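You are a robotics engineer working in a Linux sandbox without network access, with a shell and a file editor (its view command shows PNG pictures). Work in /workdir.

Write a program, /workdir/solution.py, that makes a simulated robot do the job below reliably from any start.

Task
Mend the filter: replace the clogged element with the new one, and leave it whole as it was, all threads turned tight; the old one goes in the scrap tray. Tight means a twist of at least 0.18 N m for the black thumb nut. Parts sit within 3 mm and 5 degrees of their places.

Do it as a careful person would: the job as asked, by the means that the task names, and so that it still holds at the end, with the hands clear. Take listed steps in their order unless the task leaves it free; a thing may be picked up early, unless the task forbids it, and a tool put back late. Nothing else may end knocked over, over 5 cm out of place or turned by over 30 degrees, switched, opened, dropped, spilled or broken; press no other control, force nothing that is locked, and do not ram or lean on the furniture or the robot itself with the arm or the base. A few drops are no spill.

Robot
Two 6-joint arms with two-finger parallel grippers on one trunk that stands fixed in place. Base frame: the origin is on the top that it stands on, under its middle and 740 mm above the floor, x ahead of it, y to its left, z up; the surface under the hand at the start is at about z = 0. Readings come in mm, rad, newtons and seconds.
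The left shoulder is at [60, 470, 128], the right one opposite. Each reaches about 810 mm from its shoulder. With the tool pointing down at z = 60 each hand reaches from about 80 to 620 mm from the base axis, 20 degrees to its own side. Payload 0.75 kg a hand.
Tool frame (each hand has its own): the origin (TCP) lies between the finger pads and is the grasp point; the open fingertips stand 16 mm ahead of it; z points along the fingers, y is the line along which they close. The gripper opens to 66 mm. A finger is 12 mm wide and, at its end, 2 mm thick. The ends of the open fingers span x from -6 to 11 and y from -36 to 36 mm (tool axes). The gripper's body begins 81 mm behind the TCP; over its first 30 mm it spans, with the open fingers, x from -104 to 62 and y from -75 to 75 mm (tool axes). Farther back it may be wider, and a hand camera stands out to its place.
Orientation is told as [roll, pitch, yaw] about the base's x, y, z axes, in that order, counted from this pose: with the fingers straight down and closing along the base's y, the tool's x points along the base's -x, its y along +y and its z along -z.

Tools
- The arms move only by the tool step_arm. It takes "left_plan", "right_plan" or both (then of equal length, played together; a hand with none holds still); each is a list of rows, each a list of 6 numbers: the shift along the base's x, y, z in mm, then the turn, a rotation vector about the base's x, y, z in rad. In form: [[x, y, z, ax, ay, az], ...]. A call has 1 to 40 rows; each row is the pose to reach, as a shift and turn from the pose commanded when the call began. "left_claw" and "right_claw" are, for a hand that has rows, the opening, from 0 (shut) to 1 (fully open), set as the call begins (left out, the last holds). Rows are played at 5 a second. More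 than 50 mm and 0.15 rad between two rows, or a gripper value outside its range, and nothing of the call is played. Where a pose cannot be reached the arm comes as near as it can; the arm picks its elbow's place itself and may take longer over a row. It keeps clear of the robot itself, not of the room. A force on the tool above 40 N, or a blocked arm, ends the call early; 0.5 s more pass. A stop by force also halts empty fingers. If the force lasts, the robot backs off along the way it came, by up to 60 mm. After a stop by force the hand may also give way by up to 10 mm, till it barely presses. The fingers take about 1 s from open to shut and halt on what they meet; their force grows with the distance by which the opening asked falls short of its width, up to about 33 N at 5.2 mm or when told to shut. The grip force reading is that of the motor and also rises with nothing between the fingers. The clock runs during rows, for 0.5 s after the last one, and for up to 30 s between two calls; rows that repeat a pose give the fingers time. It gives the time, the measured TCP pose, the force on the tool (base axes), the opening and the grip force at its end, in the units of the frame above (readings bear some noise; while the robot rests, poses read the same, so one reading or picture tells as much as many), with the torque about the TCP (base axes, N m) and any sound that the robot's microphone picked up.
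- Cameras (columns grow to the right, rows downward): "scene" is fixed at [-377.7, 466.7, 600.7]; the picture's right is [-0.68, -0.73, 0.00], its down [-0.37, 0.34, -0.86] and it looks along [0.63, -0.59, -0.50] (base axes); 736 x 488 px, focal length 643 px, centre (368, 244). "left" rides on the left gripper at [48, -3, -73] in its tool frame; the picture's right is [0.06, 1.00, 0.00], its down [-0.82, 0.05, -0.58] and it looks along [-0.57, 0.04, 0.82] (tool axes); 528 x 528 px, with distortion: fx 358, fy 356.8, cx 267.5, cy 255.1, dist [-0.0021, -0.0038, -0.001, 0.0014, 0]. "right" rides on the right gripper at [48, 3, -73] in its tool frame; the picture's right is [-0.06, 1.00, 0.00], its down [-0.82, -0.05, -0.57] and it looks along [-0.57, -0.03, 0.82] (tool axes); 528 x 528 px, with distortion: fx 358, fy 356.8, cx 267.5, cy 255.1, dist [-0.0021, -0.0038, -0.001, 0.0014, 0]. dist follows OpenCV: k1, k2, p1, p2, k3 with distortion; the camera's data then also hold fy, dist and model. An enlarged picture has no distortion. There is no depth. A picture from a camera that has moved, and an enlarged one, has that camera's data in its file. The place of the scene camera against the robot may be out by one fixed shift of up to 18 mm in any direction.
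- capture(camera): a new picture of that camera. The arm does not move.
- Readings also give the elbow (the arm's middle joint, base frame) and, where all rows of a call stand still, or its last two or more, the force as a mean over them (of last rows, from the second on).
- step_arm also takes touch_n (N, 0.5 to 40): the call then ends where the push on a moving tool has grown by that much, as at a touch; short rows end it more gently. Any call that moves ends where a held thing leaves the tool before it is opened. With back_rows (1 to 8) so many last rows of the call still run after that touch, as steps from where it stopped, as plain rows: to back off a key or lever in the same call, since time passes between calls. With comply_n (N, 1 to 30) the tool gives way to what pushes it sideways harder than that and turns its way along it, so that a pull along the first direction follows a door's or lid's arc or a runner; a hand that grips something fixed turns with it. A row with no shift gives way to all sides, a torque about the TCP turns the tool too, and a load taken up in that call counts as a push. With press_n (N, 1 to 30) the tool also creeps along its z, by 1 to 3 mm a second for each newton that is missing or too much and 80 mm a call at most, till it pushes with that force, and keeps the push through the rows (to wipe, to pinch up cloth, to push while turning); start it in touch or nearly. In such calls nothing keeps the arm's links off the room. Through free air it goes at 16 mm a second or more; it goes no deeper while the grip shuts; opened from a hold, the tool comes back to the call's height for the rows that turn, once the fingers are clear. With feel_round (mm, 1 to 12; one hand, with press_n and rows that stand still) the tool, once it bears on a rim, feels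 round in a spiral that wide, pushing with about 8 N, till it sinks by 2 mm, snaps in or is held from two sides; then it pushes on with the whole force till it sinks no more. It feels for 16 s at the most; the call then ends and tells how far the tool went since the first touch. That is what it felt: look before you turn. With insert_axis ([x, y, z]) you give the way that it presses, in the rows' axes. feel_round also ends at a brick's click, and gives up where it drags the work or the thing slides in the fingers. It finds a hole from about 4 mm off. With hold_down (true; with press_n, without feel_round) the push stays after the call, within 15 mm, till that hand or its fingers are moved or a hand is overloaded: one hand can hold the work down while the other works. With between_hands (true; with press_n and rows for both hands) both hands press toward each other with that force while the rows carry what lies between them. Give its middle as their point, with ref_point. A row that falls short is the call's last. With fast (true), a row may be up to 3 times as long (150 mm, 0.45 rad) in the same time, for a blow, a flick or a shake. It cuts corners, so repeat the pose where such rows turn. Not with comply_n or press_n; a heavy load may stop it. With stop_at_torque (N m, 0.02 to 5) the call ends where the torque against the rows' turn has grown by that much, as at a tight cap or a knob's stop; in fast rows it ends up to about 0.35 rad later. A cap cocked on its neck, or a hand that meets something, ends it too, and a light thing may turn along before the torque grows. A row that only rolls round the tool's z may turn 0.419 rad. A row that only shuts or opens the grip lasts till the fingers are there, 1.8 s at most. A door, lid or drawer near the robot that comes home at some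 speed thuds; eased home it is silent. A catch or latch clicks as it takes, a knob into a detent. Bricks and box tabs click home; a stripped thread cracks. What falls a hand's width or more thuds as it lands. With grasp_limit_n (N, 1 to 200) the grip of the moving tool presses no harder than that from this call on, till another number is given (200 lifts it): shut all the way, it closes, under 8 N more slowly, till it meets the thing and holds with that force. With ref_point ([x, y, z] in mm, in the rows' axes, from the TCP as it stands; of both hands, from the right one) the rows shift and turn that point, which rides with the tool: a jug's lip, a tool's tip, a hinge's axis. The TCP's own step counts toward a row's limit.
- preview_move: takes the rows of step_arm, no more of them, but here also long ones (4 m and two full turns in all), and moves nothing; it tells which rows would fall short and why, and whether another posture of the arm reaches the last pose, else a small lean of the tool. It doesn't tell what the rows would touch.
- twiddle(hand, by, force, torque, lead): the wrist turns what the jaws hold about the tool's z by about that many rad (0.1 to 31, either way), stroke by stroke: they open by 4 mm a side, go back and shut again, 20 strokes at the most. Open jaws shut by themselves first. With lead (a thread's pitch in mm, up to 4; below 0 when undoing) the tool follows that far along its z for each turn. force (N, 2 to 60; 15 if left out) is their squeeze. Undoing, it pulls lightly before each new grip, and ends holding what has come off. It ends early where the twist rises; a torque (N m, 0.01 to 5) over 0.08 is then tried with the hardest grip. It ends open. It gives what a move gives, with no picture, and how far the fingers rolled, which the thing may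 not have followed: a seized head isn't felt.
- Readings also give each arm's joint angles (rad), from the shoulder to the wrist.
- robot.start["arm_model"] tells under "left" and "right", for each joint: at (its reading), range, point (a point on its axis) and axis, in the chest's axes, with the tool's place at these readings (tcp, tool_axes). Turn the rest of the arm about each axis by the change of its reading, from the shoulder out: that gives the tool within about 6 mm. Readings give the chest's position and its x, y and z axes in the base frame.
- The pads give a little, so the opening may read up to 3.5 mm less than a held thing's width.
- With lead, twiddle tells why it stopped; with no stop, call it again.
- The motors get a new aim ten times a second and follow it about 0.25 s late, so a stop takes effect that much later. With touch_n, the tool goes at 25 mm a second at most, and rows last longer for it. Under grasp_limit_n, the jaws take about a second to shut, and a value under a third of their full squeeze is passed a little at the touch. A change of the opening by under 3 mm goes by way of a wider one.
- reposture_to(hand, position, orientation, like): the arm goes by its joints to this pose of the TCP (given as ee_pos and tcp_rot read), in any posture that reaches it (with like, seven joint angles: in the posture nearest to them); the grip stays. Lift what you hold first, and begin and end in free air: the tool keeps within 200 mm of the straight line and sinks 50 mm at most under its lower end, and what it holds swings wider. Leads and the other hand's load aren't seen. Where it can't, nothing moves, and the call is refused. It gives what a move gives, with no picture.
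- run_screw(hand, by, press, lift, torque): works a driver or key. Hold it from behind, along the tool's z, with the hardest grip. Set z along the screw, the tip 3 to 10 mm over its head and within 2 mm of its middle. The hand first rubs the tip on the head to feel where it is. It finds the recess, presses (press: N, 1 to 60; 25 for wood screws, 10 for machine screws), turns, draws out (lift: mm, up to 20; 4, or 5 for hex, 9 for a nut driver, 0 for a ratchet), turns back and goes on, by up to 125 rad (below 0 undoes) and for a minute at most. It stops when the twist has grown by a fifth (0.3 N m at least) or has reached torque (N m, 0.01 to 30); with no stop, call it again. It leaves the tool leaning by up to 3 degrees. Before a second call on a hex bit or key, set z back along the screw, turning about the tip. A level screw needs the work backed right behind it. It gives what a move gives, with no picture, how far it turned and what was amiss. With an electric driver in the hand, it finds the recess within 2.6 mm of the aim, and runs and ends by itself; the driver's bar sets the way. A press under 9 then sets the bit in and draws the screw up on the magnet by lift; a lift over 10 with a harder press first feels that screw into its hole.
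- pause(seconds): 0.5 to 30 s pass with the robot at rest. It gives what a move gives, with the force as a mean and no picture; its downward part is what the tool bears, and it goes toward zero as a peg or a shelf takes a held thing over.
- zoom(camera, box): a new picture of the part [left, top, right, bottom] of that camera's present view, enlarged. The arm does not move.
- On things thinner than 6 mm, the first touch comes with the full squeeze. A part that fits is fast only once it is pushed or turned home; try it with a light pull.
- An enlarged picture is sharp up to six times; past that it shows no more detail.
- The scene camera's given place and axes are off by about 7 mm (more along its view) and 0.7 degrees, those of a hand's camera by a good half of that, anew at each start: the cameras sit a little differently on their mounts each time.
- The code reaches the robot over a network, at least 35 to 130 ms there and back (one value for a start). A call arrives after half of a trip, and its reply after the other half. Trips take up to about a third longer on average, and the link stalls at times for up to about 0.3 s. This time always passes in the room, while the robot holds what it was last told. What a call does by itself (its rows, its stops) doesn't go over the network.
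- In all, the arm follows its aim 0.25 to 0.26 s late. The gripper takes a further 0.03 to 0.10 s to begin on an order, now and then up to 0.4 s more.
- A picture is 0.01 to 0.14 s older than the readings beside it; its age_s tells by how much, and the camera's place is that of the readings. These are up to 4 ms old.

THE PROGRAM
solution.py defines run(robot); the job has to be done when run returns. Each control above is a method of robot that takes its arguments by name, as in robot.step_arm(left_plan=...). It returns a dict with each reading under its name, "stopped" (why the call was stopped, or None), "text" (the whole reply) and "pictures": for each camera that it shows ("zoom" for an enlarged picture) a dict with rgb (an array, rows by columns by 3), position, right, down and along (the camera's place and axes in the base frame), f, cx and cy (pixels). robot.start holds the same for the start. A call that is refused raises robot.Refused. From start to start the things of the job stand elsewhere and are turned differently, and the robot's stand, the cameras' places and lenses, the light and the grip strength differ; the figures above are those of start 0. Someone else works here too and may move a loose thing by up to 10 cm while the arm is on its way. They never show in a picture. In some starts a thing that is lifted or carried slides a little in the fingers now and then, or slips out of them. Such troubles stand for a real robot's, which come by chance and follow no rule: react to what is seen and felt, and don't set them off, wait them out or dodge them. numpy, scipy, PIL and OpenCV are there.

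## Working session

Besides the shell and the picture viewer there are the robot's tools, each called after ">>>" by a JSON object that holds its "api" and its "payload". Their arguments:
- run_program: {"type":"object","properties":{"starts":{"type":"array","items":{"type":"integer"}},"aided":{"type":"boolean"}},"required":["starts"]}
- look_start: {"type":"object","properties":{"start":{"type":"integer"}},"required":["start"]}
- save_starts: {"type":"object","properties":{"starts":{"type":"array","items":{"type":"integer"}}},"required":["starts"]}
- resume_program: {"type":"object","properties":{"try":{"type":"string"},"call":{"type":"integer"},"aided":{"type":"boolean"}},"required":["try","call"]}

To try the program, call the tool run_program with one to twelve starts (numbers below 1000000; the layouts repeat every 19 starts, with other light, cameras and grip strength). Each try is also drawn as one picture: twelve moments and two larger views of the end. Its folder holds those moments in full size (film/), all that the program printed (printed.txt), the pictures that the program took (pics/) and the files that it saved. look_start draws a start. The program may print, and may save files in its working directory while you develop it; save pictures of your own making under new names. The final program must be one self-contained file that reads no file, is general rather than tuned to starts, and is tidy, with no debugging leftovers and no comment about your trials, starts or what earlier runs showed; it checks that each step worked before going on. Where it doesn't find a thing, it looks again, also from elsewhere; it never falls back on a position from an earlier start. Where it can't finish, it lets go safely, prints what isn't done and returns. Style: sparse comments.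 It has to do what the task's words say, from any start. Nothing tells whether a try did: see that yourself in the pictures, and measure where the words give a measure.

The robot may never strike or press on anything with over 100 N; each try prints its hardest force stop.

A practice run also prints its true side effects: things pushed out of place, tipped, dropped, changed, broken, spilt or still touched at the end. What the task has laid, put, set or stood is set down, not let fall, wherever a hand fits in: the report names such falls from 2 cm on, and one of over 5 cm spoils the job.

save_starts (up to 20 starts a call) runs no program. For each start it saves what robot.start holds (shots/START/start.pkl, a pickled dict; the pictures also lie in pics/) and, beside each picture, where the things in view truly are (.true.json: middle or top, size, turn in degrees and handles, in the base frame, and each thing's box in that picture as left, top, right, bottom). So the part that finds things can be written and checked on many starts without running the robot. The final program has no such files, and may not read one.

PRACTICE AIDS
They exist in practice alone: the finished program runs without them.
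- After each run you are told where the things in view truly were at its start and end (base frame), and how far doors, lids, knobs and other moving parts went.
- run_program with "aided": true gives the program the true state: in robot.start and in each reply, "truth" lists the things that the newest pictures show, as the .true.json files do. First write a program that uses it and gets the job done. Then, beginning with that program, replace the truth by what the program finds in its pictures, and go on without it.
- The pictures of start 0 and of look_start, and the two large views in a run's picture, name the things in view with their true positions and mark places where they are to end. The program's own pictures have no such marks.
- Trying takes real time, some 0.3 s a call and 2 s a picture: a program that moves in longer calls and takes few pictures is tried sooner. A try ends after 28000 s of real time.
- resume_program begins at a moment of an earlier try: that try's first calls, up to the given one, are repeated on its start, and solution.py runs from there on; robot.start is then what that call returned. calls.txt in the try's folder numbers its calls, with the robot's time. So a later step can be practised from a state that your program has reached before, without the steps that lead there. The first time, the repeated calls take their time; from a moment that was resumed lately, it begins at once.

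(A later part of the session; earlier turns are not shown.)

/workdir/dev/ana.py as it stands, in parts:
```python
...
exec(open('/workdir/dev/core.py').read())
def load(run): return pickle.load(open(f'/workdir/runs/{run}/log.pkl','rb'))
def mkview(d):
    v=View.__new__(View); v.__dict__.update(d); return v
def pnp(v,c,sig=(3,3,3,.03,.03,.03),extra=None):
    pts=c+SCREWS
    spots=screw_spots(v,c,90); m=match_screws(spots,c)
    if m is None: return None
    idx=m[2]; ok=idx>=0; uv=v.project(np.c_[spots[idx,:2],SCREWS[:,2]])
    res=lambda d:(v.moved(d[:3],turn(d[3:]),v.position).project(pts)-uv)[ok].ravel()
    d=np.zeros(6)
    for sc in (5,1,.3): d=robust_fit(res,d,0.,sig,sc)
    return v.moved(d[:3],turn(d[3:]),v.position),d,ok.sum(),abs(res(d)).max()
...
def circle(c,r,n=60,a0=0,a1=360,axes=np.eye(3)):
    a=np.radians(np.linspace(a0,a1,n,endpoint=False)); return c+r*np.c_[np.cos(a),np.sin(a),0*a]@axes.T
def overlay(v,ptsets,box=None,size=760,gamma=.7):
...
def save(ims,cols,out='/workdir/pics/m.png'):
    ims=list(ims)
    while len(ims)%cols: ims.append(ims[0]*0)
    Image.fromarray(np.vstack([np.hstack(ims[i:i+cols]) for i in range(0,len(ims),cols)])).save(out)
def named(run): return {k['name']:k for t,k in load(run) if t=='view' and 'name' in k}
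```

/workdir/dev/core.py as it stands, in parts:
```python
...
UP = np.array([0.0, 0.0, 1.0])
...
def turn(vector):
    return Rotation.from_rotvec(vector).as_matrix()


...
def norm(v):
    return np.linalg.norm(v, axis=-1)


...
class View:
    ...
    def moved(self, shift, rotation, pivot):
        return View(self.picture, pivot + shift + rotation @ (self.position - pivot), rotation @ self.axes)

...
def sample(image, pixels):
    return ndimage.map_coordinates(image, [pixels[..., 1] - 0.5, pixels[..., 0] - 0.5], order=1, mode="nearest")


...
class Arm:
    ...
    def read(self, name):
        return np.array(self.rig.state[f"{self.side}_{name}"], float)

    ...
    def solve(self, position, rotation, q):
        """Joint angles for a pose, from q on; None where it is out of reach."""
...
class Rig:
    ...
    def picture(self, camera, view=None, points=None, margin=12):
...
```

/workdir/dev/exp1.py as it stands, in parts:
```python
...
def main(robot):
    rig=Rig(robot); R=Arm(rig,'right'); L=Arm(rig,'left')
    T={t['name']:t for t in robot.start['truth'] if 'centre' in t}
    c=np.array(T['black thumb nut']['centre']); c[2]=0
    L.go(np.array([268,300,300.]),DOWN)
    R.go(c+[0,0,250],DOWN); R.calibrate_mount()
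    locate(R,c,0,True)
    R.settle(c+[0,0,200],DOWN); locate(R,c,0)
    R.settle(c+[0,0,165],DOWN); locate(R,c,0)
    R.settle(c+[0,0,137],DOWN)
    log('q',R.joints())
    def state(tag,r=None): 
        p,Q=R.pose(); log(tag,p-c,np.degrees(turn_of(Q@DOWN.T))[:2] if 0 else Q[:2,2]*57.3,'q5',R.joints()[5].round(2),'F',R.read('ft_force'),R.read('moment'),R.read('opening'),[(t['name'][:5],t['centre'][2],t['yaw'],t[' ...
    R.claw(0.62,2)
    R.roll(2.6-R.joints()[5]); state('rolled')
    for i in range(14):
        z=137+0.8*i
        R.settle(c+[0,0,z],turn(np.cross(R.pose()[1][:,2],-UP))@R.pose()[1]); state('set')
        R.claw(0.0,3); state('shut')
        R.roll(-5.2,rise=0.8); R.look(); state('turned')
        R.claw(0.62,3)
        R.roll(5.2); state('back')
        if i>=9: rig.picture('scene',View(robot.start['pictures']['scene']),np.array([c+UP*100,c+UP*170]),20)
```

```bash
cd /workdir; cat > /tmp/a.py <<'E'
exec(open('/workdir/dev/ana.py').read())
from scipy.optimize import least_squares
N=named('009_start0'); c=np.array([205,-10,0.])
def cedges(v,px,out,reach):
    steps=np.arange(-reach-3,reach+3.01,.5); im=np.sqrt(v.rgb.astype(np.float32))
    P=px[:,None]+steps[None,:,None]*out[:,None]
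    prof=np.stack([sample(im[...,i],P) for i in range(3)],-1)
    sl=norm(2*ndimage.gaussian_filter1d(prof,1.8,order=1,axis=1))[:,5:-5]; steps=steps[5:-5]
    best=(sl*(1-.4*(steps/reach)**2))[:,1:-1].argmax(1)+1
    a,b,d=(sl[np.arange(len(best)),best+i] for i in(-1,0,1))
    return steps[best]+.5*np.clip(.5*(a-d)/np.minimum(a-2*b+d,-1e-9),-1,1),b
# unwrap: image sampled on (angle, r) for fixed z, and on (angle, z) for fixed r
D=np.array([0.58,-1.38,-0.17,2.18,0.99,-0.12])+[0,.3,0,0,-.6,-.2]
ims=[]
for name,z0,r0 in(('element on rod',105,19.5),('bowl on rod',114,26),('nut on rod',139,13)):
    v=mkview(N[name]['view']).moved(D[:3],turn(D[3:]/200),c+UP*125)
    ims.append(overlay(v,[circle(c+UP*120,2,16),circle(c+UP*z0,r0),circle(c+UP*z0,4,24)],(264,264,264),780,.7))
v=mkview(N['bowl on rod near']['view']).moved(D[:3],turn(D[3:]/200),c+UP*125)
ims.append(overlay(v,[circle(c+UP*120,2,16),circle(c+UP*114,25.5),circle(c+UP*111,28.5),circle(c+UP*42,28.5)],(262,160,120),780,.7))
save(ims,2)
E
python /tmp/a.py
```

```text
(no output)
```

View /workdir/pics/m.png

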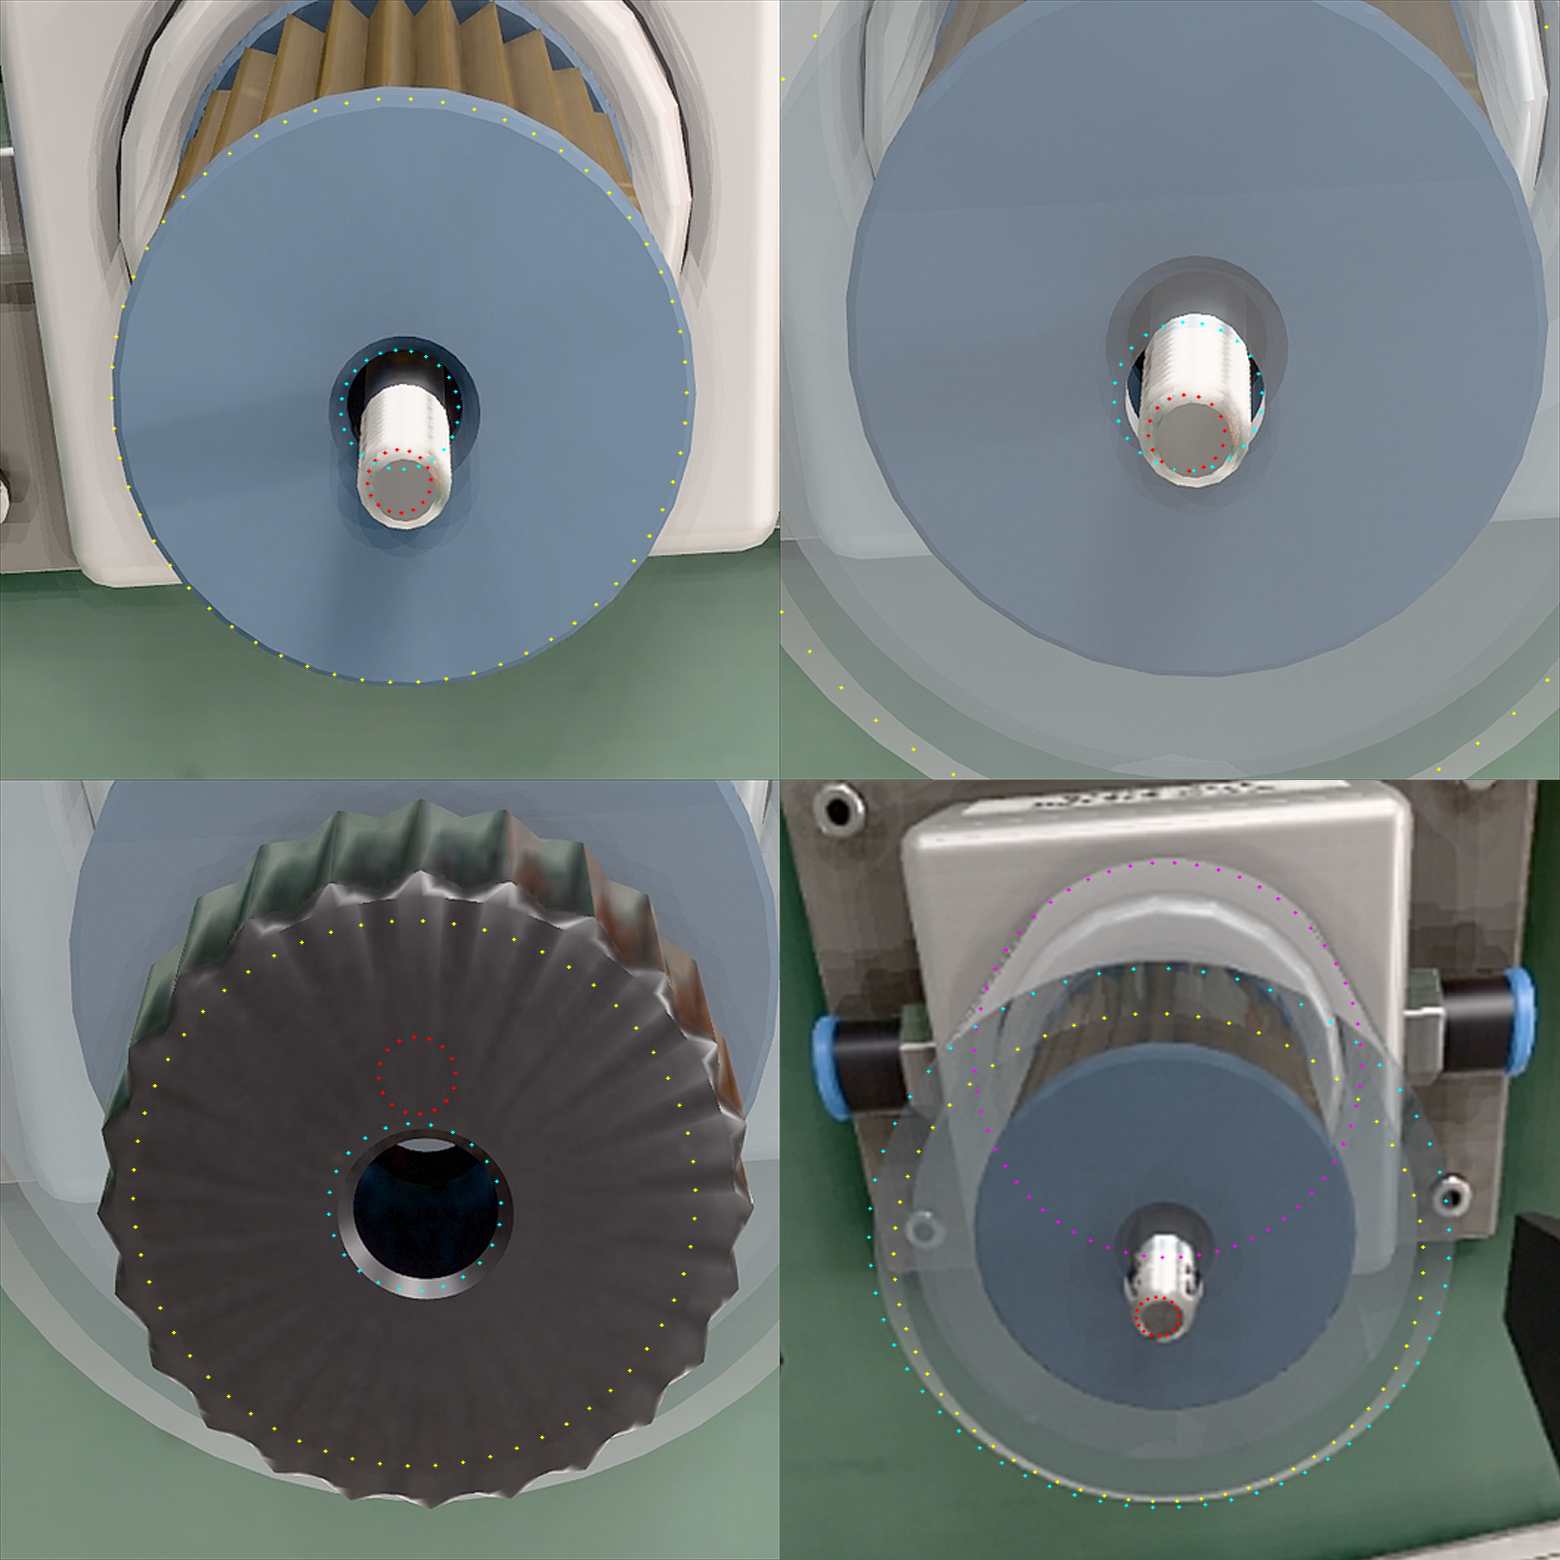

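```bash
mkdir -p /workdir/src; cd /workdir; cat > src/a_vision.py <<'E'
"""Replaces the clogged element of the vacuum filter. Lengths are in mm, angles in rad."""
import itertools
from dataclasses import dataclass

import cv2
import numpy as np
from scipy import ndimage
from scipy.spatial.transform import Rotation

UP = np.array([0.0, 0.0, 1.0])
DOWN = np.diag([-1.0, 1.0, -1.0])
SCREWS = np.array([[x, y, 10.5] for x in (-35, 35) for y in (-50, 50)])
ROD_TIP = 123.0


@dataclass(eq=False)
class Part:
    """A round part. Its pose is the middle of its top and the axis that points out of the top."""
    name: str
    radius: float
    height: float
    seat: float
    grip_depth: float
    shade: str
    edges: tuple
    top: np.ndarray = None
    axis: np.ndarray = None


# Edges: radius, depth of the upper and the lower end, which stretches show, and the shade that tells inside from out.
ELEMENT_EDGES = ((19.45, 0.5, 3.6, "upper lower sides", "blue"), (19.45, 3.6, 55.6, "lower", "blue"),
                 (5.0, 0.0, 0.0, "ring", "dark"))
NUT = Part("thumb nut", 14.2, 19.0, 135.0, 0.5, "dark",
           ((14.15, 0.9, 13.0, "upper lower sides", "dark"), (3.4, 0.6, 0.6, "ring", "dark")))
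BOWL = Part("bowl", 28.4, 72.0, 116.0, 12.0, "pale",
            ((28.4, 3.5, 72.0, "lower sides", "any"), (25.5, 0.0, 0.0, "upper", "any"), (28.4, 3.5, 3.5, "lower", "any")))
OLD = Part("clogged element", 19.45, 56.0, 107.0, 10.0, "pale", ELEMENT_EDGES)
NEW = Part("new element", 19.45, 56.0, 107.0, 10.0, "pale", ELEMENT_EDGES)


class Trouble(Exception):
    pass


def turn(vector):
    return Rotation.from_rotvec(vector).as_matrix()


def turn_of(matrix):
    return Rotation.from_matrix(matrix).as_rotvec()


def norm(v):
    return np.linalg.norm(v, axis=-1)


def unit(v):
    return v / np.maximum(norm(v), 1e-9)[..., None]


def dot(a, b):
    return (a * b).sum(-1)


def flat(v):
    return v * [1, 1, 0]


def heading(angle):
    return np.stack([np.cos(angle), np.sin(angle), np.zeros_like(angle)], -1)


def level_grid(centre, half, step):
    a = np.arange(-half, half + step / 2, step)
    return centre + np.stack(np.meshgrid(a, a, [0.0], indexing="ij"), -1)[:, :, 0]


def best_motion(points, normals, gaps, pivot, sigma, scale, gone=0.0):
    """The shift and turn about the pivot that move points by the gaps along their normals, heedless of strays."""
    rows, x = np.c_[normals, np.cross(points - pivot, normals)] * sigma, np.zeros(6)
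    for width in (8, 4, 2, 1, 1, 1):
        weight = 1 / ((width * scale) ** 2 + (rows @ x - gaps) ** 2)
        x = np.linalg.solve(rows.T @ (rows * weight[:, None]) + np.eye(6), rows.T @ (weight * gaps) - gone / sigma)
    return x * sigma


class View:
    """A picture with its camera, and the pose and opening of the fingers that stand in it."""

    def __init__(self, picture, position=None, axes=None, hand=None):
        self.picture, self.hand = picture, hand
        self.position = np.array(picture["position"], float) if position is None else position
        self.axes = np.c_[picture["right"], picture["down"], picture["along"]] if axes is None else axes
        self.focal = np.array([picture["f"], picture.get("fy", picture["f"])])
        self.centre = np.array([picture["cx"], picture["cy"]])
        self.size = np.array(picture["rgb"].shape[1::-1])

    def moved(self, shift, rotation, pivot):
        def carry(point):
            return pivot + shift + rotation @ (point - pivot)
        hand = self.hand and (carry(self.hand[0]), rotation @ self.hand[1], self.hand[2])
        return View(self.picture, carry(self.position), rotation @ self.axes, hand)

    def project(self, points):
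        local = (points - self.position) @ self.axes
        x, y = (local[..., i] / np.maximum(local[..., 2], 1.0) for i in (0, 1))
        k1, k2, p1, p2 = self.picture.get("dist", np.zeros(4))[:4]
        r = np.minimum(x * x + y * y, 2.0)
        gain = 1 + r * (k1 + r * k2)
        return self.centre + self.focal * np.stack([x * gain + 2 * p1 * x * y + p2 * (r + 2 * x * x),
                                                    y * gain + 2 * p2 * x * y + p1 * (r + 2 * y * y)], -1)

    def pixel_size(self, point):
        return max((point - self.position) @ self.axes[:, 2], 1.0) / self.focal[0]

    def shows(self, points):
        pixels = self.project(points)
        seen = np.all((pixels > 2) & (pixels < self.size - 2), -1)
        if self.hand:
            tcp, rotation, opening = self.hand
            eye, ray = (self.position - tcp) @ rotation, (points - self.position) @ rotation
            for x in (12, -4):
                hit = eye + ray * ((x - eye[0]) / np.minimum(ray[..., :1], -1e-3))
                seen &= (hit[..., 2] > 18) | (abs(hit[..., 1]) < opening / 2 - 1.5)
        return seen

    def shade(self, kind, blur=0.7):
        """The picture in one measure of colour; a step of about 1 is a plain edge."""
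        rgb = cv2.GaussianBlur(self.picture["rgb"].astype(np.float32), (0, 0), blur)
        red, green, blue = rgb.transpose(2, 0, 1)
        total = red + green + blue + 30
        if kind == "any":
            return 6 * np.log(rgb + 25)
        return {"dark": lambda: -2.5 * np.log(total),
                "blue": lambda: 20 * (blue - np.maximum(red, green)) / total,
                "orange": lambda: 5 * (red - green - np.maximum(blue - green, 0)) / total,
                "pale": lambda: 20 * (np.maximum(red, blue) - green) / total}[kind]()[..., None]

    def sample(self, image, points):
        pixels = (self.project(points) - 0.5).reshape(-1, 2).T[::-1]
        values = [ndimage.map_coordinates(layer, pixels, order=1, mode="nearest") for layer in image.transpose(2, 0, 1)]
        return np.stack(values, -1).reshape(*points.shape[:-1], -1)

    def contrast(self, kind, points, outward, span):
        """How much the shade falls across each point of an outline."""
        image = self.shade(kind, np.clip(0.3 * span / self.pixel_size(points.reshape(-1, 3).mean(0)), 0.7, 6))
        step = self.sample(image, points - span * outward) - self.sample(image, points + span * outward)
        return norm(step) if kind == "any" else step[..., 0]

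    def edges(self, kind, points, outward, reach):
        """How far out from each point of an outline the picture's edge lies, and how strong it is."""
        pixel = self.pixel_size(points.mean(0))
        step = max(reach / 16, pixel / 2)
        offsets = np.arange(-21, 22) * step
        profile = self.sample(self.shade(kind, max(0.7, step / pixel)), points[:, None] + offsets[:, None] * outward[:, None])
        slope = -6 * ndimage.gaussian_filter1d(profile, 1.2, order=1, axis=1)
        slope = norm(slope) if kind == "any" else slope[..., 0]
        near = np.maximum(1 - 0.6 * (offsets / reach) ** 2, 0)
        best = (np.sqrt(np.maximum(slope, 0)) * near)[:, 1:-1].argmax(1) + 1
        a, b, c = (slope[np.arange(len(best)), best + i] for i in (-1, 0, 1))
        return offsets[best] + step * np.clip(0.5 * (a - c) / np.minimum(a - 2 * b + c, -1e-9), -1, 1), b


def outline(eye, top, axis, radius, start, end, stretches, count):
    """Points on the outline of cylinders as seen from the eye, and the outward directions there."""
    top, axis = top[..., None, :], axis[..., None, :]
    height = dot(eye - top, axis)
    radial = eye - top - height[..., None] * axis
    front, side = unit(radial), unit(np.cross(axis, radial))
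    graze = np.arccos(np.minimum(radius / np.maximum(norm(radial), 1e-6), 1))
    t = (np.arange(count) + 0.5) / count * 2 - 1
    near, far = t * graze, np.pi + t * (np.pi - graze)
    points, outward = [], []
    for stretch in stretches.split():
        angle, depth = {"upper": (np.where(height > -start, far, near), start),
                        "lower": (np.where(height < -end, far, near), end),
                        "sides": (np.sign(t) * graze, (start + abs(t) * (end - start))[:, None]),
                        "ring": (np.pi * t + 0 * graze, start)}[stretch]
        spoke = np.cos(angle)[..., None] * front + np.sin(angle)[..., None] * side
        point = top - depth * axis + radius * spoke
        normal = spoke
        if stretch != "sides":
            normal = unit(np.cross(np.cross(axis, spoke), point - eye))
            away = spoke if stretch == "ring" else spoke + axis * (1e-3 if stretch == "upper" else -1e-3)
            normal = normal * np.sign(dot(normal, away))[..., None]
        points.append(point)
        outward.append(normal)
    return np.concatenate(points, -2), np.concatenate(outward, -2)


def trace(view, edges, top, axis, reach):
    """The edges that the picture shows near a part's pose: points, normals, gaps, and how many were looked for."""
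    found, wanted = [], 0
    for radius, start, end, stretches, kind in edges:
        points, outward = outline(view.position, top, axis, radius, start, end, stretches, 36)
        gaps, strength = view.edges(kind, points, outward, min(reach, radius / 2))
        seen = view.shows(points) & view.shows(points + 1.0 * outward)
        found.append(np.c_[points, outward, gaps][seen & (strength > 0.15)])
        wanted += seen.sum()
    found = np.vstack(found)
    return found[:, :3], found[:, 3:6], found[:, 6], wanted


def refine(view, edges, top, axis, sigma, reach=3.0):
    """Fits a part's pose to the picture; also gives the share of its edges that agree."""
    gone, fine = np.zeros(6), 0.12 + 0.3 * view.pixel_size(top)
    for reach in np.geomspace(reach, 4 * fine, 4):
        points, normals, gaps, wanted = trace(view, edges, top, axis, reach)
        motion = best_motion(points, normals, gaps, top, np.array(sigma, float), max(fine, reach / 8), gone)
        top, axis, gone = top + motion[:3], turn(motion[3:]) @ axis, gone + motion
    return top, axis, np.sum(abs(gaps) < 2.5 * fine) / max(wanted, 60)


def likeness(view, part, tops, axes, span):
    """How well the part's silhouette stands out at each of many poses."""
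    points, outward = outline(view.position, tops, axes, part.radius, 0.5, part.edges[-2][2] if part is NUT else part.height,
                              "upper lower sides", 8)
    seen = view.shows(points)
    score = np.clip(view.contrast(part.shade, points, outward, span), -0.5, 1)
    return (score * seen).sum(-1) / np.maximum(seen.sum(-1), 0.8 * seen.shape[-1])
E
cat > dev/ana2.py <<'E'
import pickle,sys,time,numpy as np
from PIL import Image
np.set_printoptions(suppress=True,linewidth=200,precision=2)
def log(*a): print(*a)
def keep(*a,**k): pass
exec(open('/workdir/src/a_vision.py').read())
def load(run): return pickle.load(open(f'/workdir/runs/{run}/log.pkl','rb'))
def named(run): return {k['name']:k for t,k in load(run) if t=='view' and 'name' in k}
def oldview(k):
    d=k['view']; return View(d['picture'],d['position']+UP*2,d['axes'],(k['pose'][0]+UP*2,k['pose'][1],float(k['opening'])))
def circle(c,r,n=60):
    return c+r*heading(np.linspace(0,2*np.pi,n,endpoint=False))
def overlay(v,ptsets,box=None,size=520,gamma=.7,dot=16):
    if box is None:
        P=v.project(np.vstack(ptsets)); m=(P.min(0)+P.max(0))/2; h=(P.max(0)-P.min(0)).max()/2+12
    else: m,h=np.array(box[:2]),box[2]
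    s=size/(2*h); M=np.array([[s,0,-s*(m[0]-h-.5)-.5],[0,s,-s*(m[1]-h-.5)-.5]])
    im=cv2.warpAffine((255*(v.picture['rgb']/255.)**gamma).astype(np.uint8),M,(size,size),flags=cv2.INTER_CUBIC)
    for k,p in enumerate(ptsets):
        for u in np.clip((v.project(p)-m+h)*s-.5,-9999,9999): cv2.circle(im,(int(u[0]*16),int(u[1]*16)),dot,[(255,0,0),(255,255,0),(0,255,255),(255,0,255),(0,255,0)][k%5],-1,cv2.LINE_AA,4)
    return im
def label(im,t): cv2.putText(im,t,(4,16),0,.5,(0,0,0),3,cv2.LINE_AA); cv2.putText(im,t,(4,16),0,.5,(255,255,255),1,cv2.LINE_AA); return im
def save(ims,cols,out='/workdir/pics/m.png'):
    ims=list(ims)
    while len(ims)%cols: ims.append(ims[0]*0)
    Image.fromarray(np.vstack([np.hstack(ims[i:i+cols]) for i in range(0,len(ims),cols)])).save(out)
def showfit(v,part,top,axis,size=520,text=''):
    P,Nn,G,w=trace(v,part.edges,top,axis,1.5)
    M=np.vstack([outline(v.position,top,axis,*e[:4],18)[0] for e in part.edges])
    return label(overlay(v,[M,P+Nn*G[:,None]],size=size,dot=14),text)
E
cat > /tmp/a.py <<'E'
exec(open('/workdir/dev/ana2.py').read())
N=named('009_start0'); c=np.array([205,-10,0.]); ims=[]
for name,part,top in(('nut on rod',NUT,c+UP*141),('nut lifted',NUT,None),('nut on table',NUT,[150,-133,19]),('bowl lifted',BOWL,None),('bowl low',BOWL,None),('bowl on table',BOWL,[169,-222,72]),('element lifted',OLD,None),('element on rod',OLD,c+UP*107),('nut on table high',NEW,[258,-204,56])):
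    k=N[name]; v=oldview(k); p,r,_=v.hand
    top=np.array(top,float) if top is not None else p+UP*8
    t0=time.time(); t,a,s=refine(v,part.edges,top,UP,[4,4,4,.05,.05,.05],4)
    print(name,t,t-top,a*57.3,s.round(2),'tool',(t-p)@r,a@r*57.3,time.time()-t0)
    ims.append(showfit(v,part,t,a,text=name))
save(ims,3)
E
python /tmp/a.py
```

```text
nut on rod [202.68  -8.09 145.61] [-2.32  1.91  4.61] [-6.75  3.11 56.82] 0.89 tool [ 3.19  1.17 47.02] [  6.58   3.48 -56.81] 0.0338587760925293
nut lifted [205.35 -10.41 184.06] [-1.03  0.08  0.62] [-0.82  1.79 57.27] 0.94 tool [ 1.05  0.09 -8.62] [  0.95   1.84 -57.26] 0.019768238067626953
nut on table [ 148.34 -133.6    22.85] [-1.66 -0.6   3.85] [-7.54  0.72 56.8 ] 0.84 tool [ 3.23  3.11 34.78] [  7.76  -0.31 -56.77] 0.01854538917541504
bowl lifted [205.6   -8.64 227.7 ] [-0.39  0.1   1.3 ] [ 0.07  0.82 57.29] 0.93 tool [ 0.42  0.03 -9.3 ] [  0.08   0.43 -57.3 ] 0.06832695007324219
bowl low [ 168.68 -222.9    92.05] [-0.52 -0.04  0.43] [ 0.37  0.99 57.29] 0.98 tool [ 0.59 -0.12 -8.42] [  0.07   0.44 -57.3 ] 0.0691983699798584
bowl on table [ 168.34 -222.39   74.71] [-0.66 -0.39  2.71] [-0.12  0.65 57.3 ] 0.92 tool [ 2.07 -3.28 36.97] [  0.08   1.1  -57.29] 0.06528878211975098
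element lifted [205.25  -7.24 205.81] [-0.76 -0.21 -2.52] [-0.68  0.28 57.3 ] 0.87 tool [ 0.75 -0.21 -5.48] [  0.54   0.2  -57.3 ] 0.028399944305419922
element on rod [203.71  -8.72 110.43] [-1.29  1.28  3.43] [-0.14  0.63 57.3 ] 0.96 tool [ 2.03  1.47 83.16] [ -0.01   0.81 -57.29] 0.03293132781982422
nut on table high [ 254.38 -201.24   63.57] [-3.62  2.76  7.57] [ 0.08  0.6  57.3 ] 0.95 tool [-102.49  -71.68  127.42] [ -0.11   0.24 -57.3 ] 0.026729106903076172
```

View /workdir/pics/m.png

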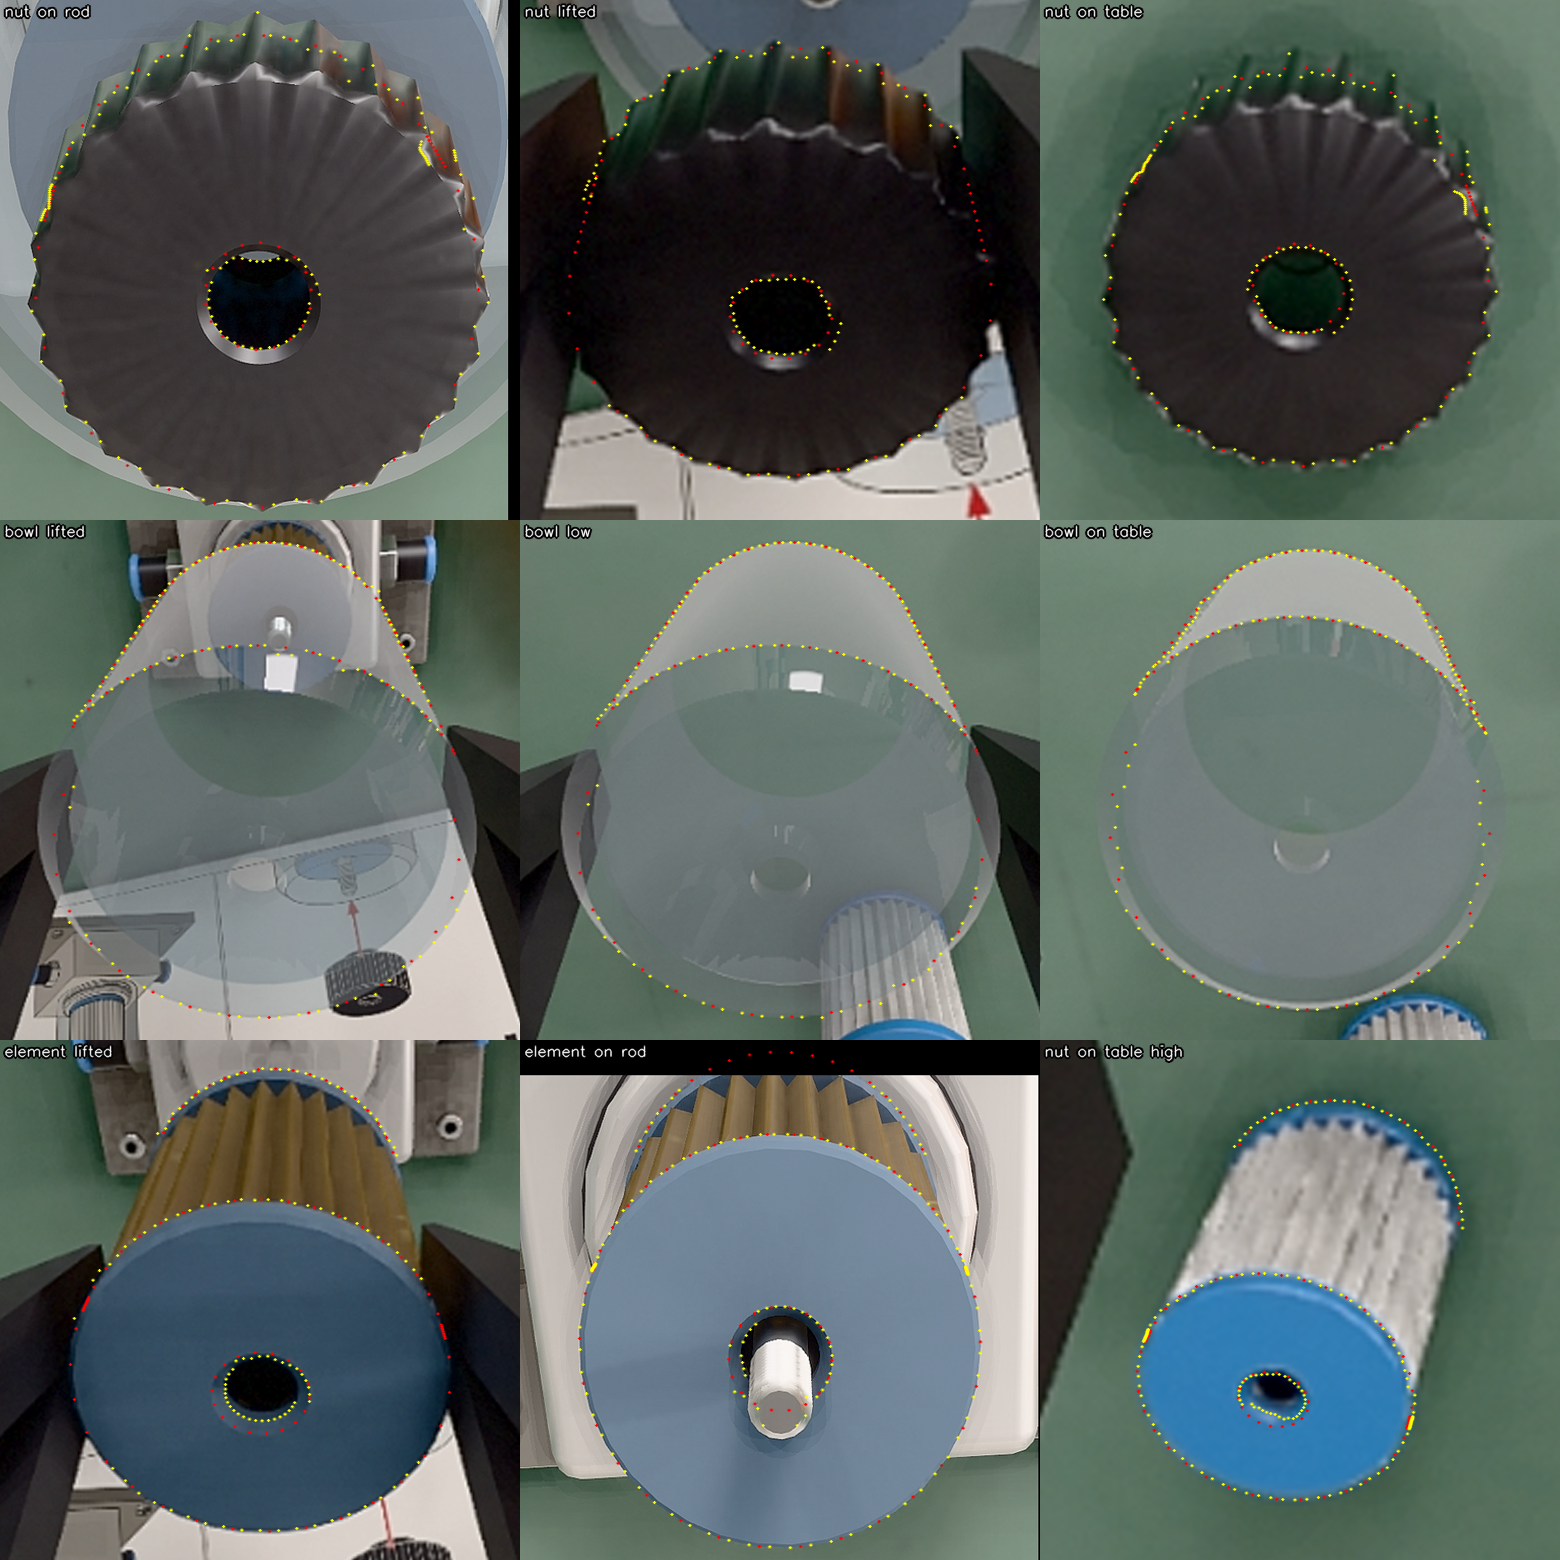

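```bash
cd /workdir; python - <<'E'
s=open('src/a_vision.py').read()
a=s.index("    def shade("); b=s.index("def outline(")
s=s[:a]+'''    def colours(self, points, blur=0.7):
        pixels = (self.project(points) - 0.5).reshape(-1, 2).T[::-1]
        image = cv2.GaussianBlur(self.picture["rgb"].astype(np.float32), (0, 0), blur)
        values = [ndimage.map_coordinates(image[..., i], pixels, order=1, mode="nearest") for i in range(3)]
        return np.stack(values, -1).reshape(points.shape)

    def contrast(self, shade, points, outward, span):
        """How much the shade falls across each point of an outline; about 1 at a plain edge."""
        blur = np.clip(0.3 * span / self.pixel_size(points.reshape(-1, 3).mean(0)), 0.7, 6)
        pair = self.colours(np.stack([points - span * outward, points + span * outward]), blur)
        return measure(shade, pair[0] - pair[1]) / (pair.mean((0, -1)) + 15)

    def edges(self, shade, points, outward, reach):
        """How far out from each point of an outline the picture's edge lies, and how strong it is."""
        pixel = self.pixel_size(points.mean(0))
        step = max(reach / 16, pixel / 2)
        offsets = np.arange(-21, 22) * step
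        profile = self.colours(points[:, None] + offsets[:, None] * outward[:, None], max(0.7, step / pixel))
        slope = measure(shade, -6 * ndimage.gaussian_filter1d(profile, 1.2, order=1, axis=1))
        slope /= profile.mean((1, 2))[:, None] + 15
        near = np.maximum(1 - 0.6 * (offsets / reach) ** 2, 0)
        best = (np.sqrt(np.maximum(slope, 0)) * near)[:, 1:-1].argmax(1) + 1
        a, b, c = (slope[np.arange(len(best)), best + i] for i in (-1, 0, 1))
        return offsets[best] + step * np.clip(0.5 * (a - c) / np.minimum(a - 2 * b + c, -1e-9), -1, 1), b


def measure(shade, colours):
    return 3 * norm(colours) if shade == "any" else colours @ np.array(SHADES[shade], np.float32)


'''+s[b:]
s=s.replace("ROD_TIP = 123.0\n",'''ROD_TIP = 123.0
SHADES = {"dark": (-0.8, -0.8, -0.8), "blue": (-1.5, -1.5, 3), "pale": (3, -6, 3), "orange": (1.5, -1.5, 0)}
''')
s=s.replace("stretches, kind in edges","stretches, shade in edges").replace("view.edges(kind,","view.edges(shade,")
a=s.index("# Edges: radius"); b=s.index("class Trouble")
s=s[:a]+'''# Edges: radius, depth of the upper and the lower end, which stretches show, and the shade that tells inside from out.
ELEMENT_EDGES = ((19.45, 0.5, 3.6, "upper lower", "blue"), (19.45, 3.6, 55.6, "lower", "blue"),
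                 (5.0, 0.0, 0.0, "ring", "any"), (4.0, 1.0, 1.0, "ring", "any"))
NUT = Part("thumb nut", 14.2, 19.0, 135.0, 0.5, "dark",
           ((14.15, 0.9, 13.0, "upper", "dark"), (14.15, 0.9, 13.0, "lower", "any"),
            (3.4, 0.6, 0.6, "ring", "any"), (4.0, 0.0, 0.0, "ring", "any")))
BOWL = Part("bowl", 28.4, 72.0, 116.0, 12.0, "pale",
            ((28.4, 3.5, 72.0, "lower sides", "any"), (25.5, 0.0, 0.0, "upper", "any"), (28.4, 3.5, 3.5, "lower", "any")))
OLD = Part("clogged element", 19.45, 56.0, 107.0, 10.0, "pale", ELEMENT_EDGES)
NEW = Part("new element", 19.45, 56.0, 107.0, 10.0, "pale", ELEMENT_EDGES)


'''+s[b:]
open('src/a_vision.py','w').write(s)
E
cat > /tmp/a.py <<'E'
exec(open('/workdir/dev/ana2.py').read())
from scipy.optimize import least_squares
N=named('009_start0'); c=np.array([205,-10,0.]); ims=[]
D=np.array([0.58,-1.38,-0.17,2.18,0.99,-0.12])+[0,.3,0,0,-.6,-.2]
def V(n): return oldview(N[n]).moved(D[:3],turn(D[3:]/200),c+UP*127)
TIP=((1.98,0,0,'ring','any'),)
for name,part,top in(('nut on rod',NUT,141.3),('at nut',NUT,141.3),('bowl on rod',BOWL,116),('bowl on rod near',BOWL,116),('at bowl',BOWL,116),('element on rod',OLD,107),('element near',OLD,107),('element gripped',OLD,107)):
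    v=V(name); top=c+UP*top
    t,a,s=refine(v,part.edges,top,UP,[4,4,4,.003,.003,.003],2)
    tip=refine(v,TIP,c+UP*123,UP,[2,2,.01,1e-4,1e-4,1e-4],1)
    print(f'{name:18}',(v.position[2]-top[2]).round(1),t-top,s.round(2),'tip',tip[0]-c,tip[2].round(2))
    t0=t.copy(); t=t+(t-v.position)*(top[2]-t[2])/(t[2]-v.position[2])
    out=[]
    for e in part.edges:
        for st in e[3].split():
            P,Nn,G,w=trace(v,[e[:3]+(st,e[4])],t0,a,.5); out.append((e[0],st,round(float(np.median(G)),2) if len(G) else None,round(float(G.std()),2)))
    print('      ',t-top,out)
    ims.append(showfit(v,part,t0,a,text=name))
save(ims,3)
E
python /tmp/a.py 2>&1 | grep -v Warn
```

```text
  ret = _var(a, axis=axis, dtype=dtype, out=out, ddof=ddof,
  arrmean = um.true_divide(arrmean, div, out=arrmean,
  ret = ret.dtype.type(ret / rcount)
nut on rod         129.8 [-1.59  0.72  5.  ] 0.8 tip [  0.1   -0.21 123.  ] 0.42
       [0.28 0.57 0.  ] [(14.15, 'upper', 0.13, 0.2), (14.15, 'lower', 0.05, 0.22), (3.4, 'ring', -0.12, 0.19), (4.0, 'ring', -0.1, 0.12)]
at nut             73.9 [-2.07  0.51  2.91] 0.92 tip [ -0.02   0.14 123.  ] 0.52
       [-0.15  0.33  0.  ] [(14.15, 'upper', 0.09, 0.14), (14.15, 'lower', 0.03, 0.25), (3.4, 'ring', -0.15, 0.16), (4.0, 'ring', -0.12, 0.11)]
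bowl on rod        153.5 [-0.25 -0.89  2.44] 0.1 tip [  0.08   0.38 123.  ] 0.6
       [ 0.52 -0.99  0.  ] [(28.4, 'lower', None, nan), (28.4, 'sides', None, nan), (25.5, 'upper', -0.0, 0.09), (28.4, 'lower', None, nan)]
bowl on rod near   103.5 [-0.71  0.17  1.16] 0.81 tip [ -0.29   0.5  123.  ] 0.6
       [-0.17  0.11  0.  ] [(28.4, 'lower', 0.03, 0.21), (28.4, 'sides', -0.37, 0.31), (25.5, 'upper', 0.0, 0.29), (28.4, 'lower', 0.09, 0.2)]
at bowl            69.5 [-0.53  0.31 -0.2 ] 0.92 tip [ -0.33   0.27 123.  ] 0.6
       [-0.68  0.33  0.  ] [(28.4, 'lower', 0.02, 0.14), (28.4, 'sides', -0.14, 0.21), (25.5, 'upper', -0.04, 0.23), (28.4, 'lower', 0.01, 0.11)]
element on rod     165.3 [-0.65  0.37  3.03] 0.93 tip [  0.25   0.3  123.  ] 0.57
       [0.25 0.3  0.  ] [(19.45, 'upper', 0.0, 0.03), (19.45, 'lower', -0.01, 0.03), (19.45, 'lower', 0.0, 0.05), (5.0, 'ring', 0.05, 0.13), (4.0, 'ring', -0.11, 0.17)]
element near       112.2 [-0.53  0.56  1.4 ] 0.91 tip [  0.21   0.32 123.  ] 0.6
       [0.07 0.5  0.  ] [(19.45, 'upper', 0.01, 0.04), (19.45, 'lower', -0.02, 0.04), (19.45, 'lower', 0.01, 0.18), (5.0, 'ring', 0.0, 0.16), (4.0, 'ring', 0.08, 0.3)]
element gripped    73.7 [-0.88 -0.48  0.7 ] 0.89 tip [ -0.49   0.38 123.  ] 0.6
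       [-0.41 -0.55  0.  ] [(19.45, 'upper', 0.04, 0.03), (19.45, 'lower', -0.02, 0.05), (19.45, 'lower', 0.01, 0.16), (5.0, 'ring', -0.02, 0.16), (4.0, 'ring', -0.03, 0.28)]
```

View /workdir/pics/m.png

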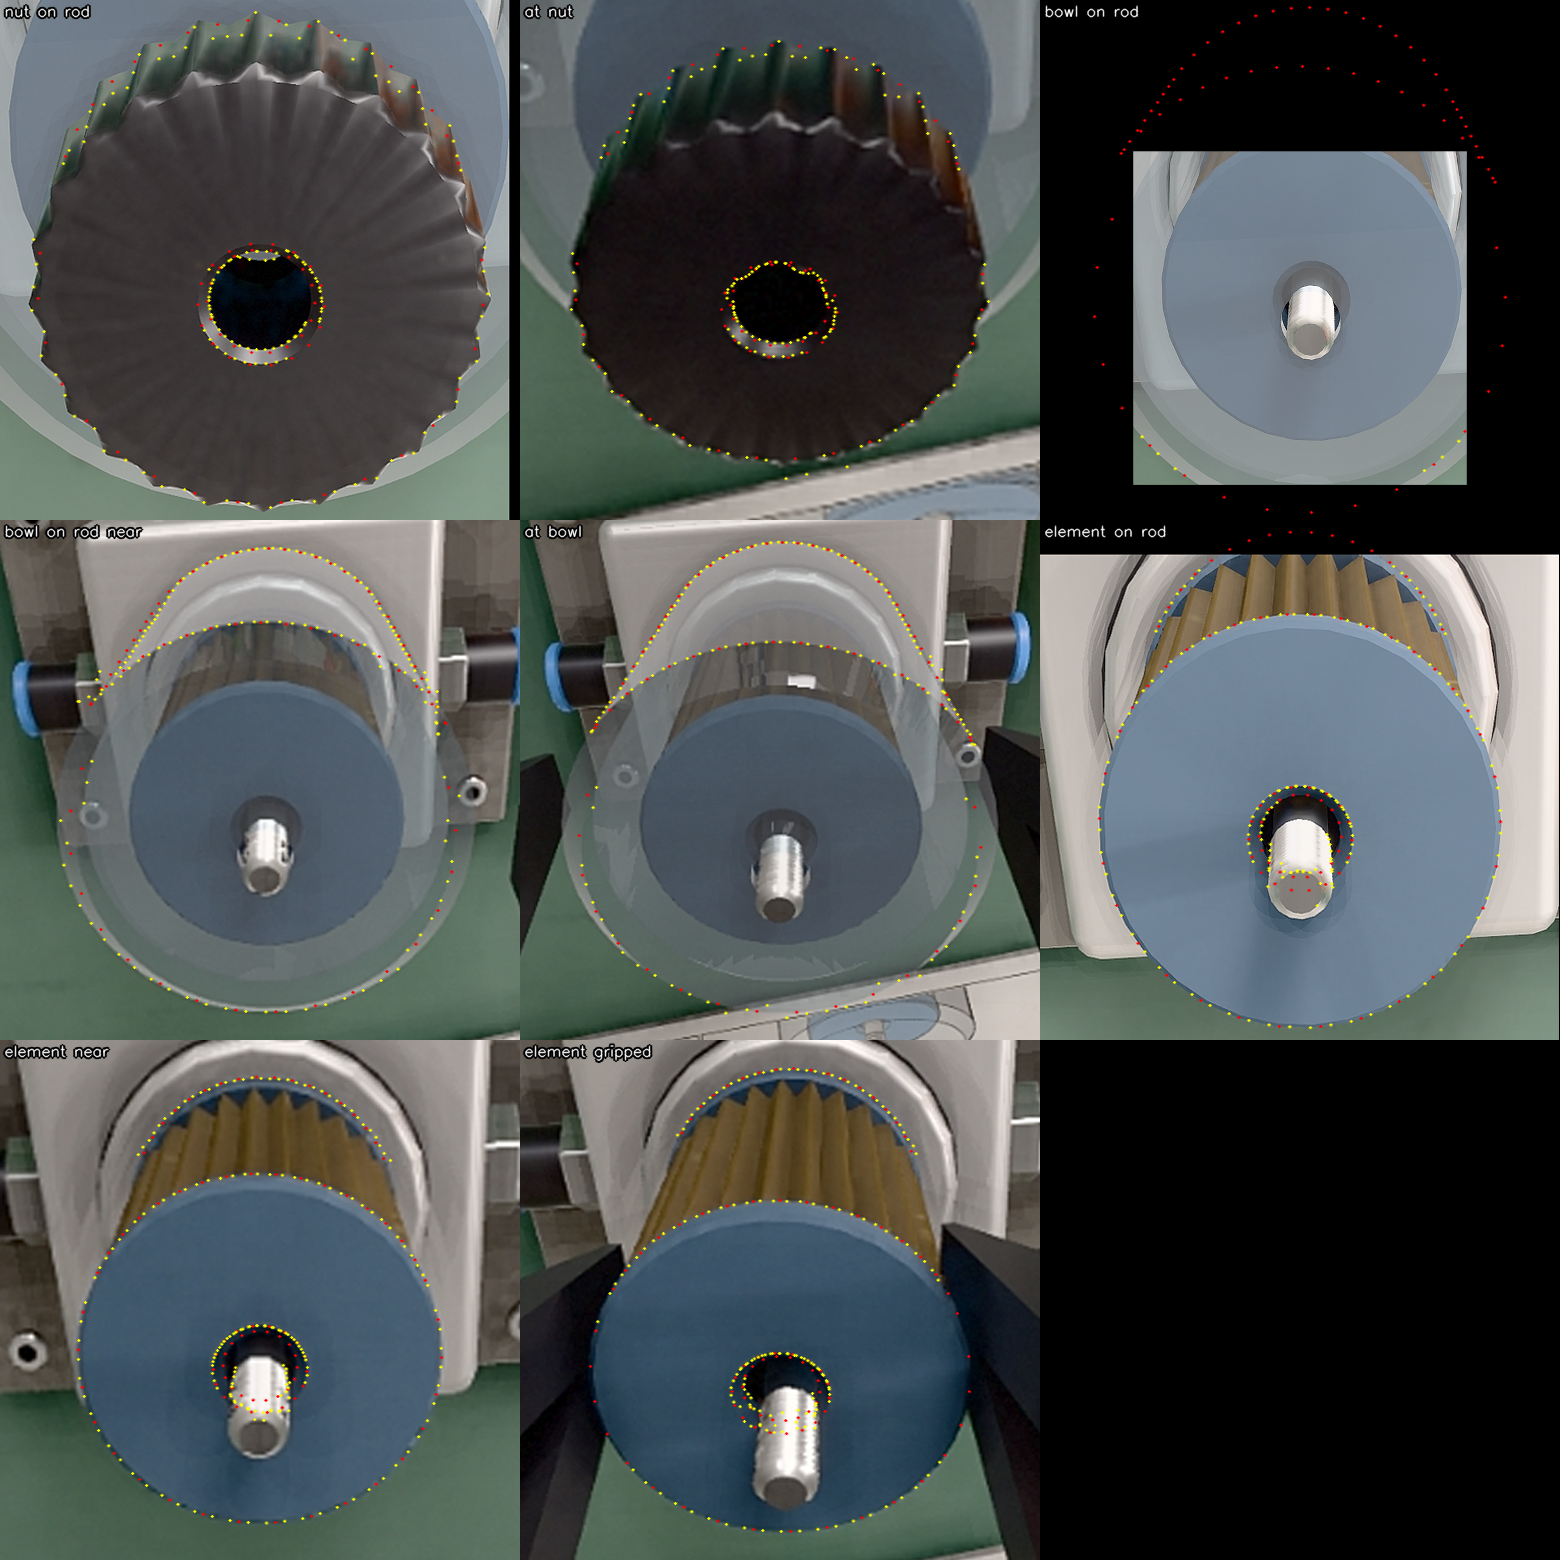

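```bash
cd /workdir; cat > /tmp/a.py <<'E'
exec(open('/workdir/dev/ana2.py').read())
N=named('009_start0'); c=np.array([205,-10,0.]); ims=[]
D=np.array([0.58,-1.38,-0.17,2.18,0.99,-0.12])+[0,.3,0.5,0,-.6,-.2]
def V(n): return oldview(N[n]).moved(D[:3],turn(D[3:]/200),c+UP*127)
for name,top in(('bowl on table',[169,-222,72]),('bowl low',None),('bowl on rod near',c+UP*116),('at bowl',c+UP*116)):
    v=V(name); p,r,_=v.hand; top=np.array(top,float) if top is not None else p+UP*8
    E=((28.8, 4, 72.0, "lower sides", "any"), (25, 0.0, 0.0, "upper", "any"), (28.8, 4, 4, "lower", "any"))
    t,a,s=refine(v,E,top,UP,[4,4,4,.02,.02,.02],3); print(name,t-top,a*57.3,s,(t-p)@r)
    ims.append(overlay(v,[circle(t-a*4,28.8,40),circle(t,25,40),circle(t-a*72,28.8,40),circle(t,3.6,12)],size=780,gamma=1,dot=18))
    ims[-1]=np.clip((ims[-1].astype(float)-60)*2,0,255).astype(np.uint8)
save(ims,2)
E
python /tmp/a.py 2>&1 | grep -v Warn
```

```text
bowl on table [ 0.07 -0.91  0.14] [ 0.03  0.04 57.3 ] 0.9236111111111112 [ 1.48 -3.38 37.62]
bowl low [ 0.03 -0.13  0.5 ] [ 0.55  0.44 57.3 ] 0.96 [ 0.05 -0.12 -8.5 ]
bowl on rod near [-0.22  0.51  1.56] [-0.05  0.02 57.3 ] 0.7777777777777778 [ 0.22  1.86 23.51]
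at bowl [-0.09  0.27  0.73] [-0.08  0.03 57.3 ] 0.8723404255319149 [ 0.37  1.75 -9.08]
```

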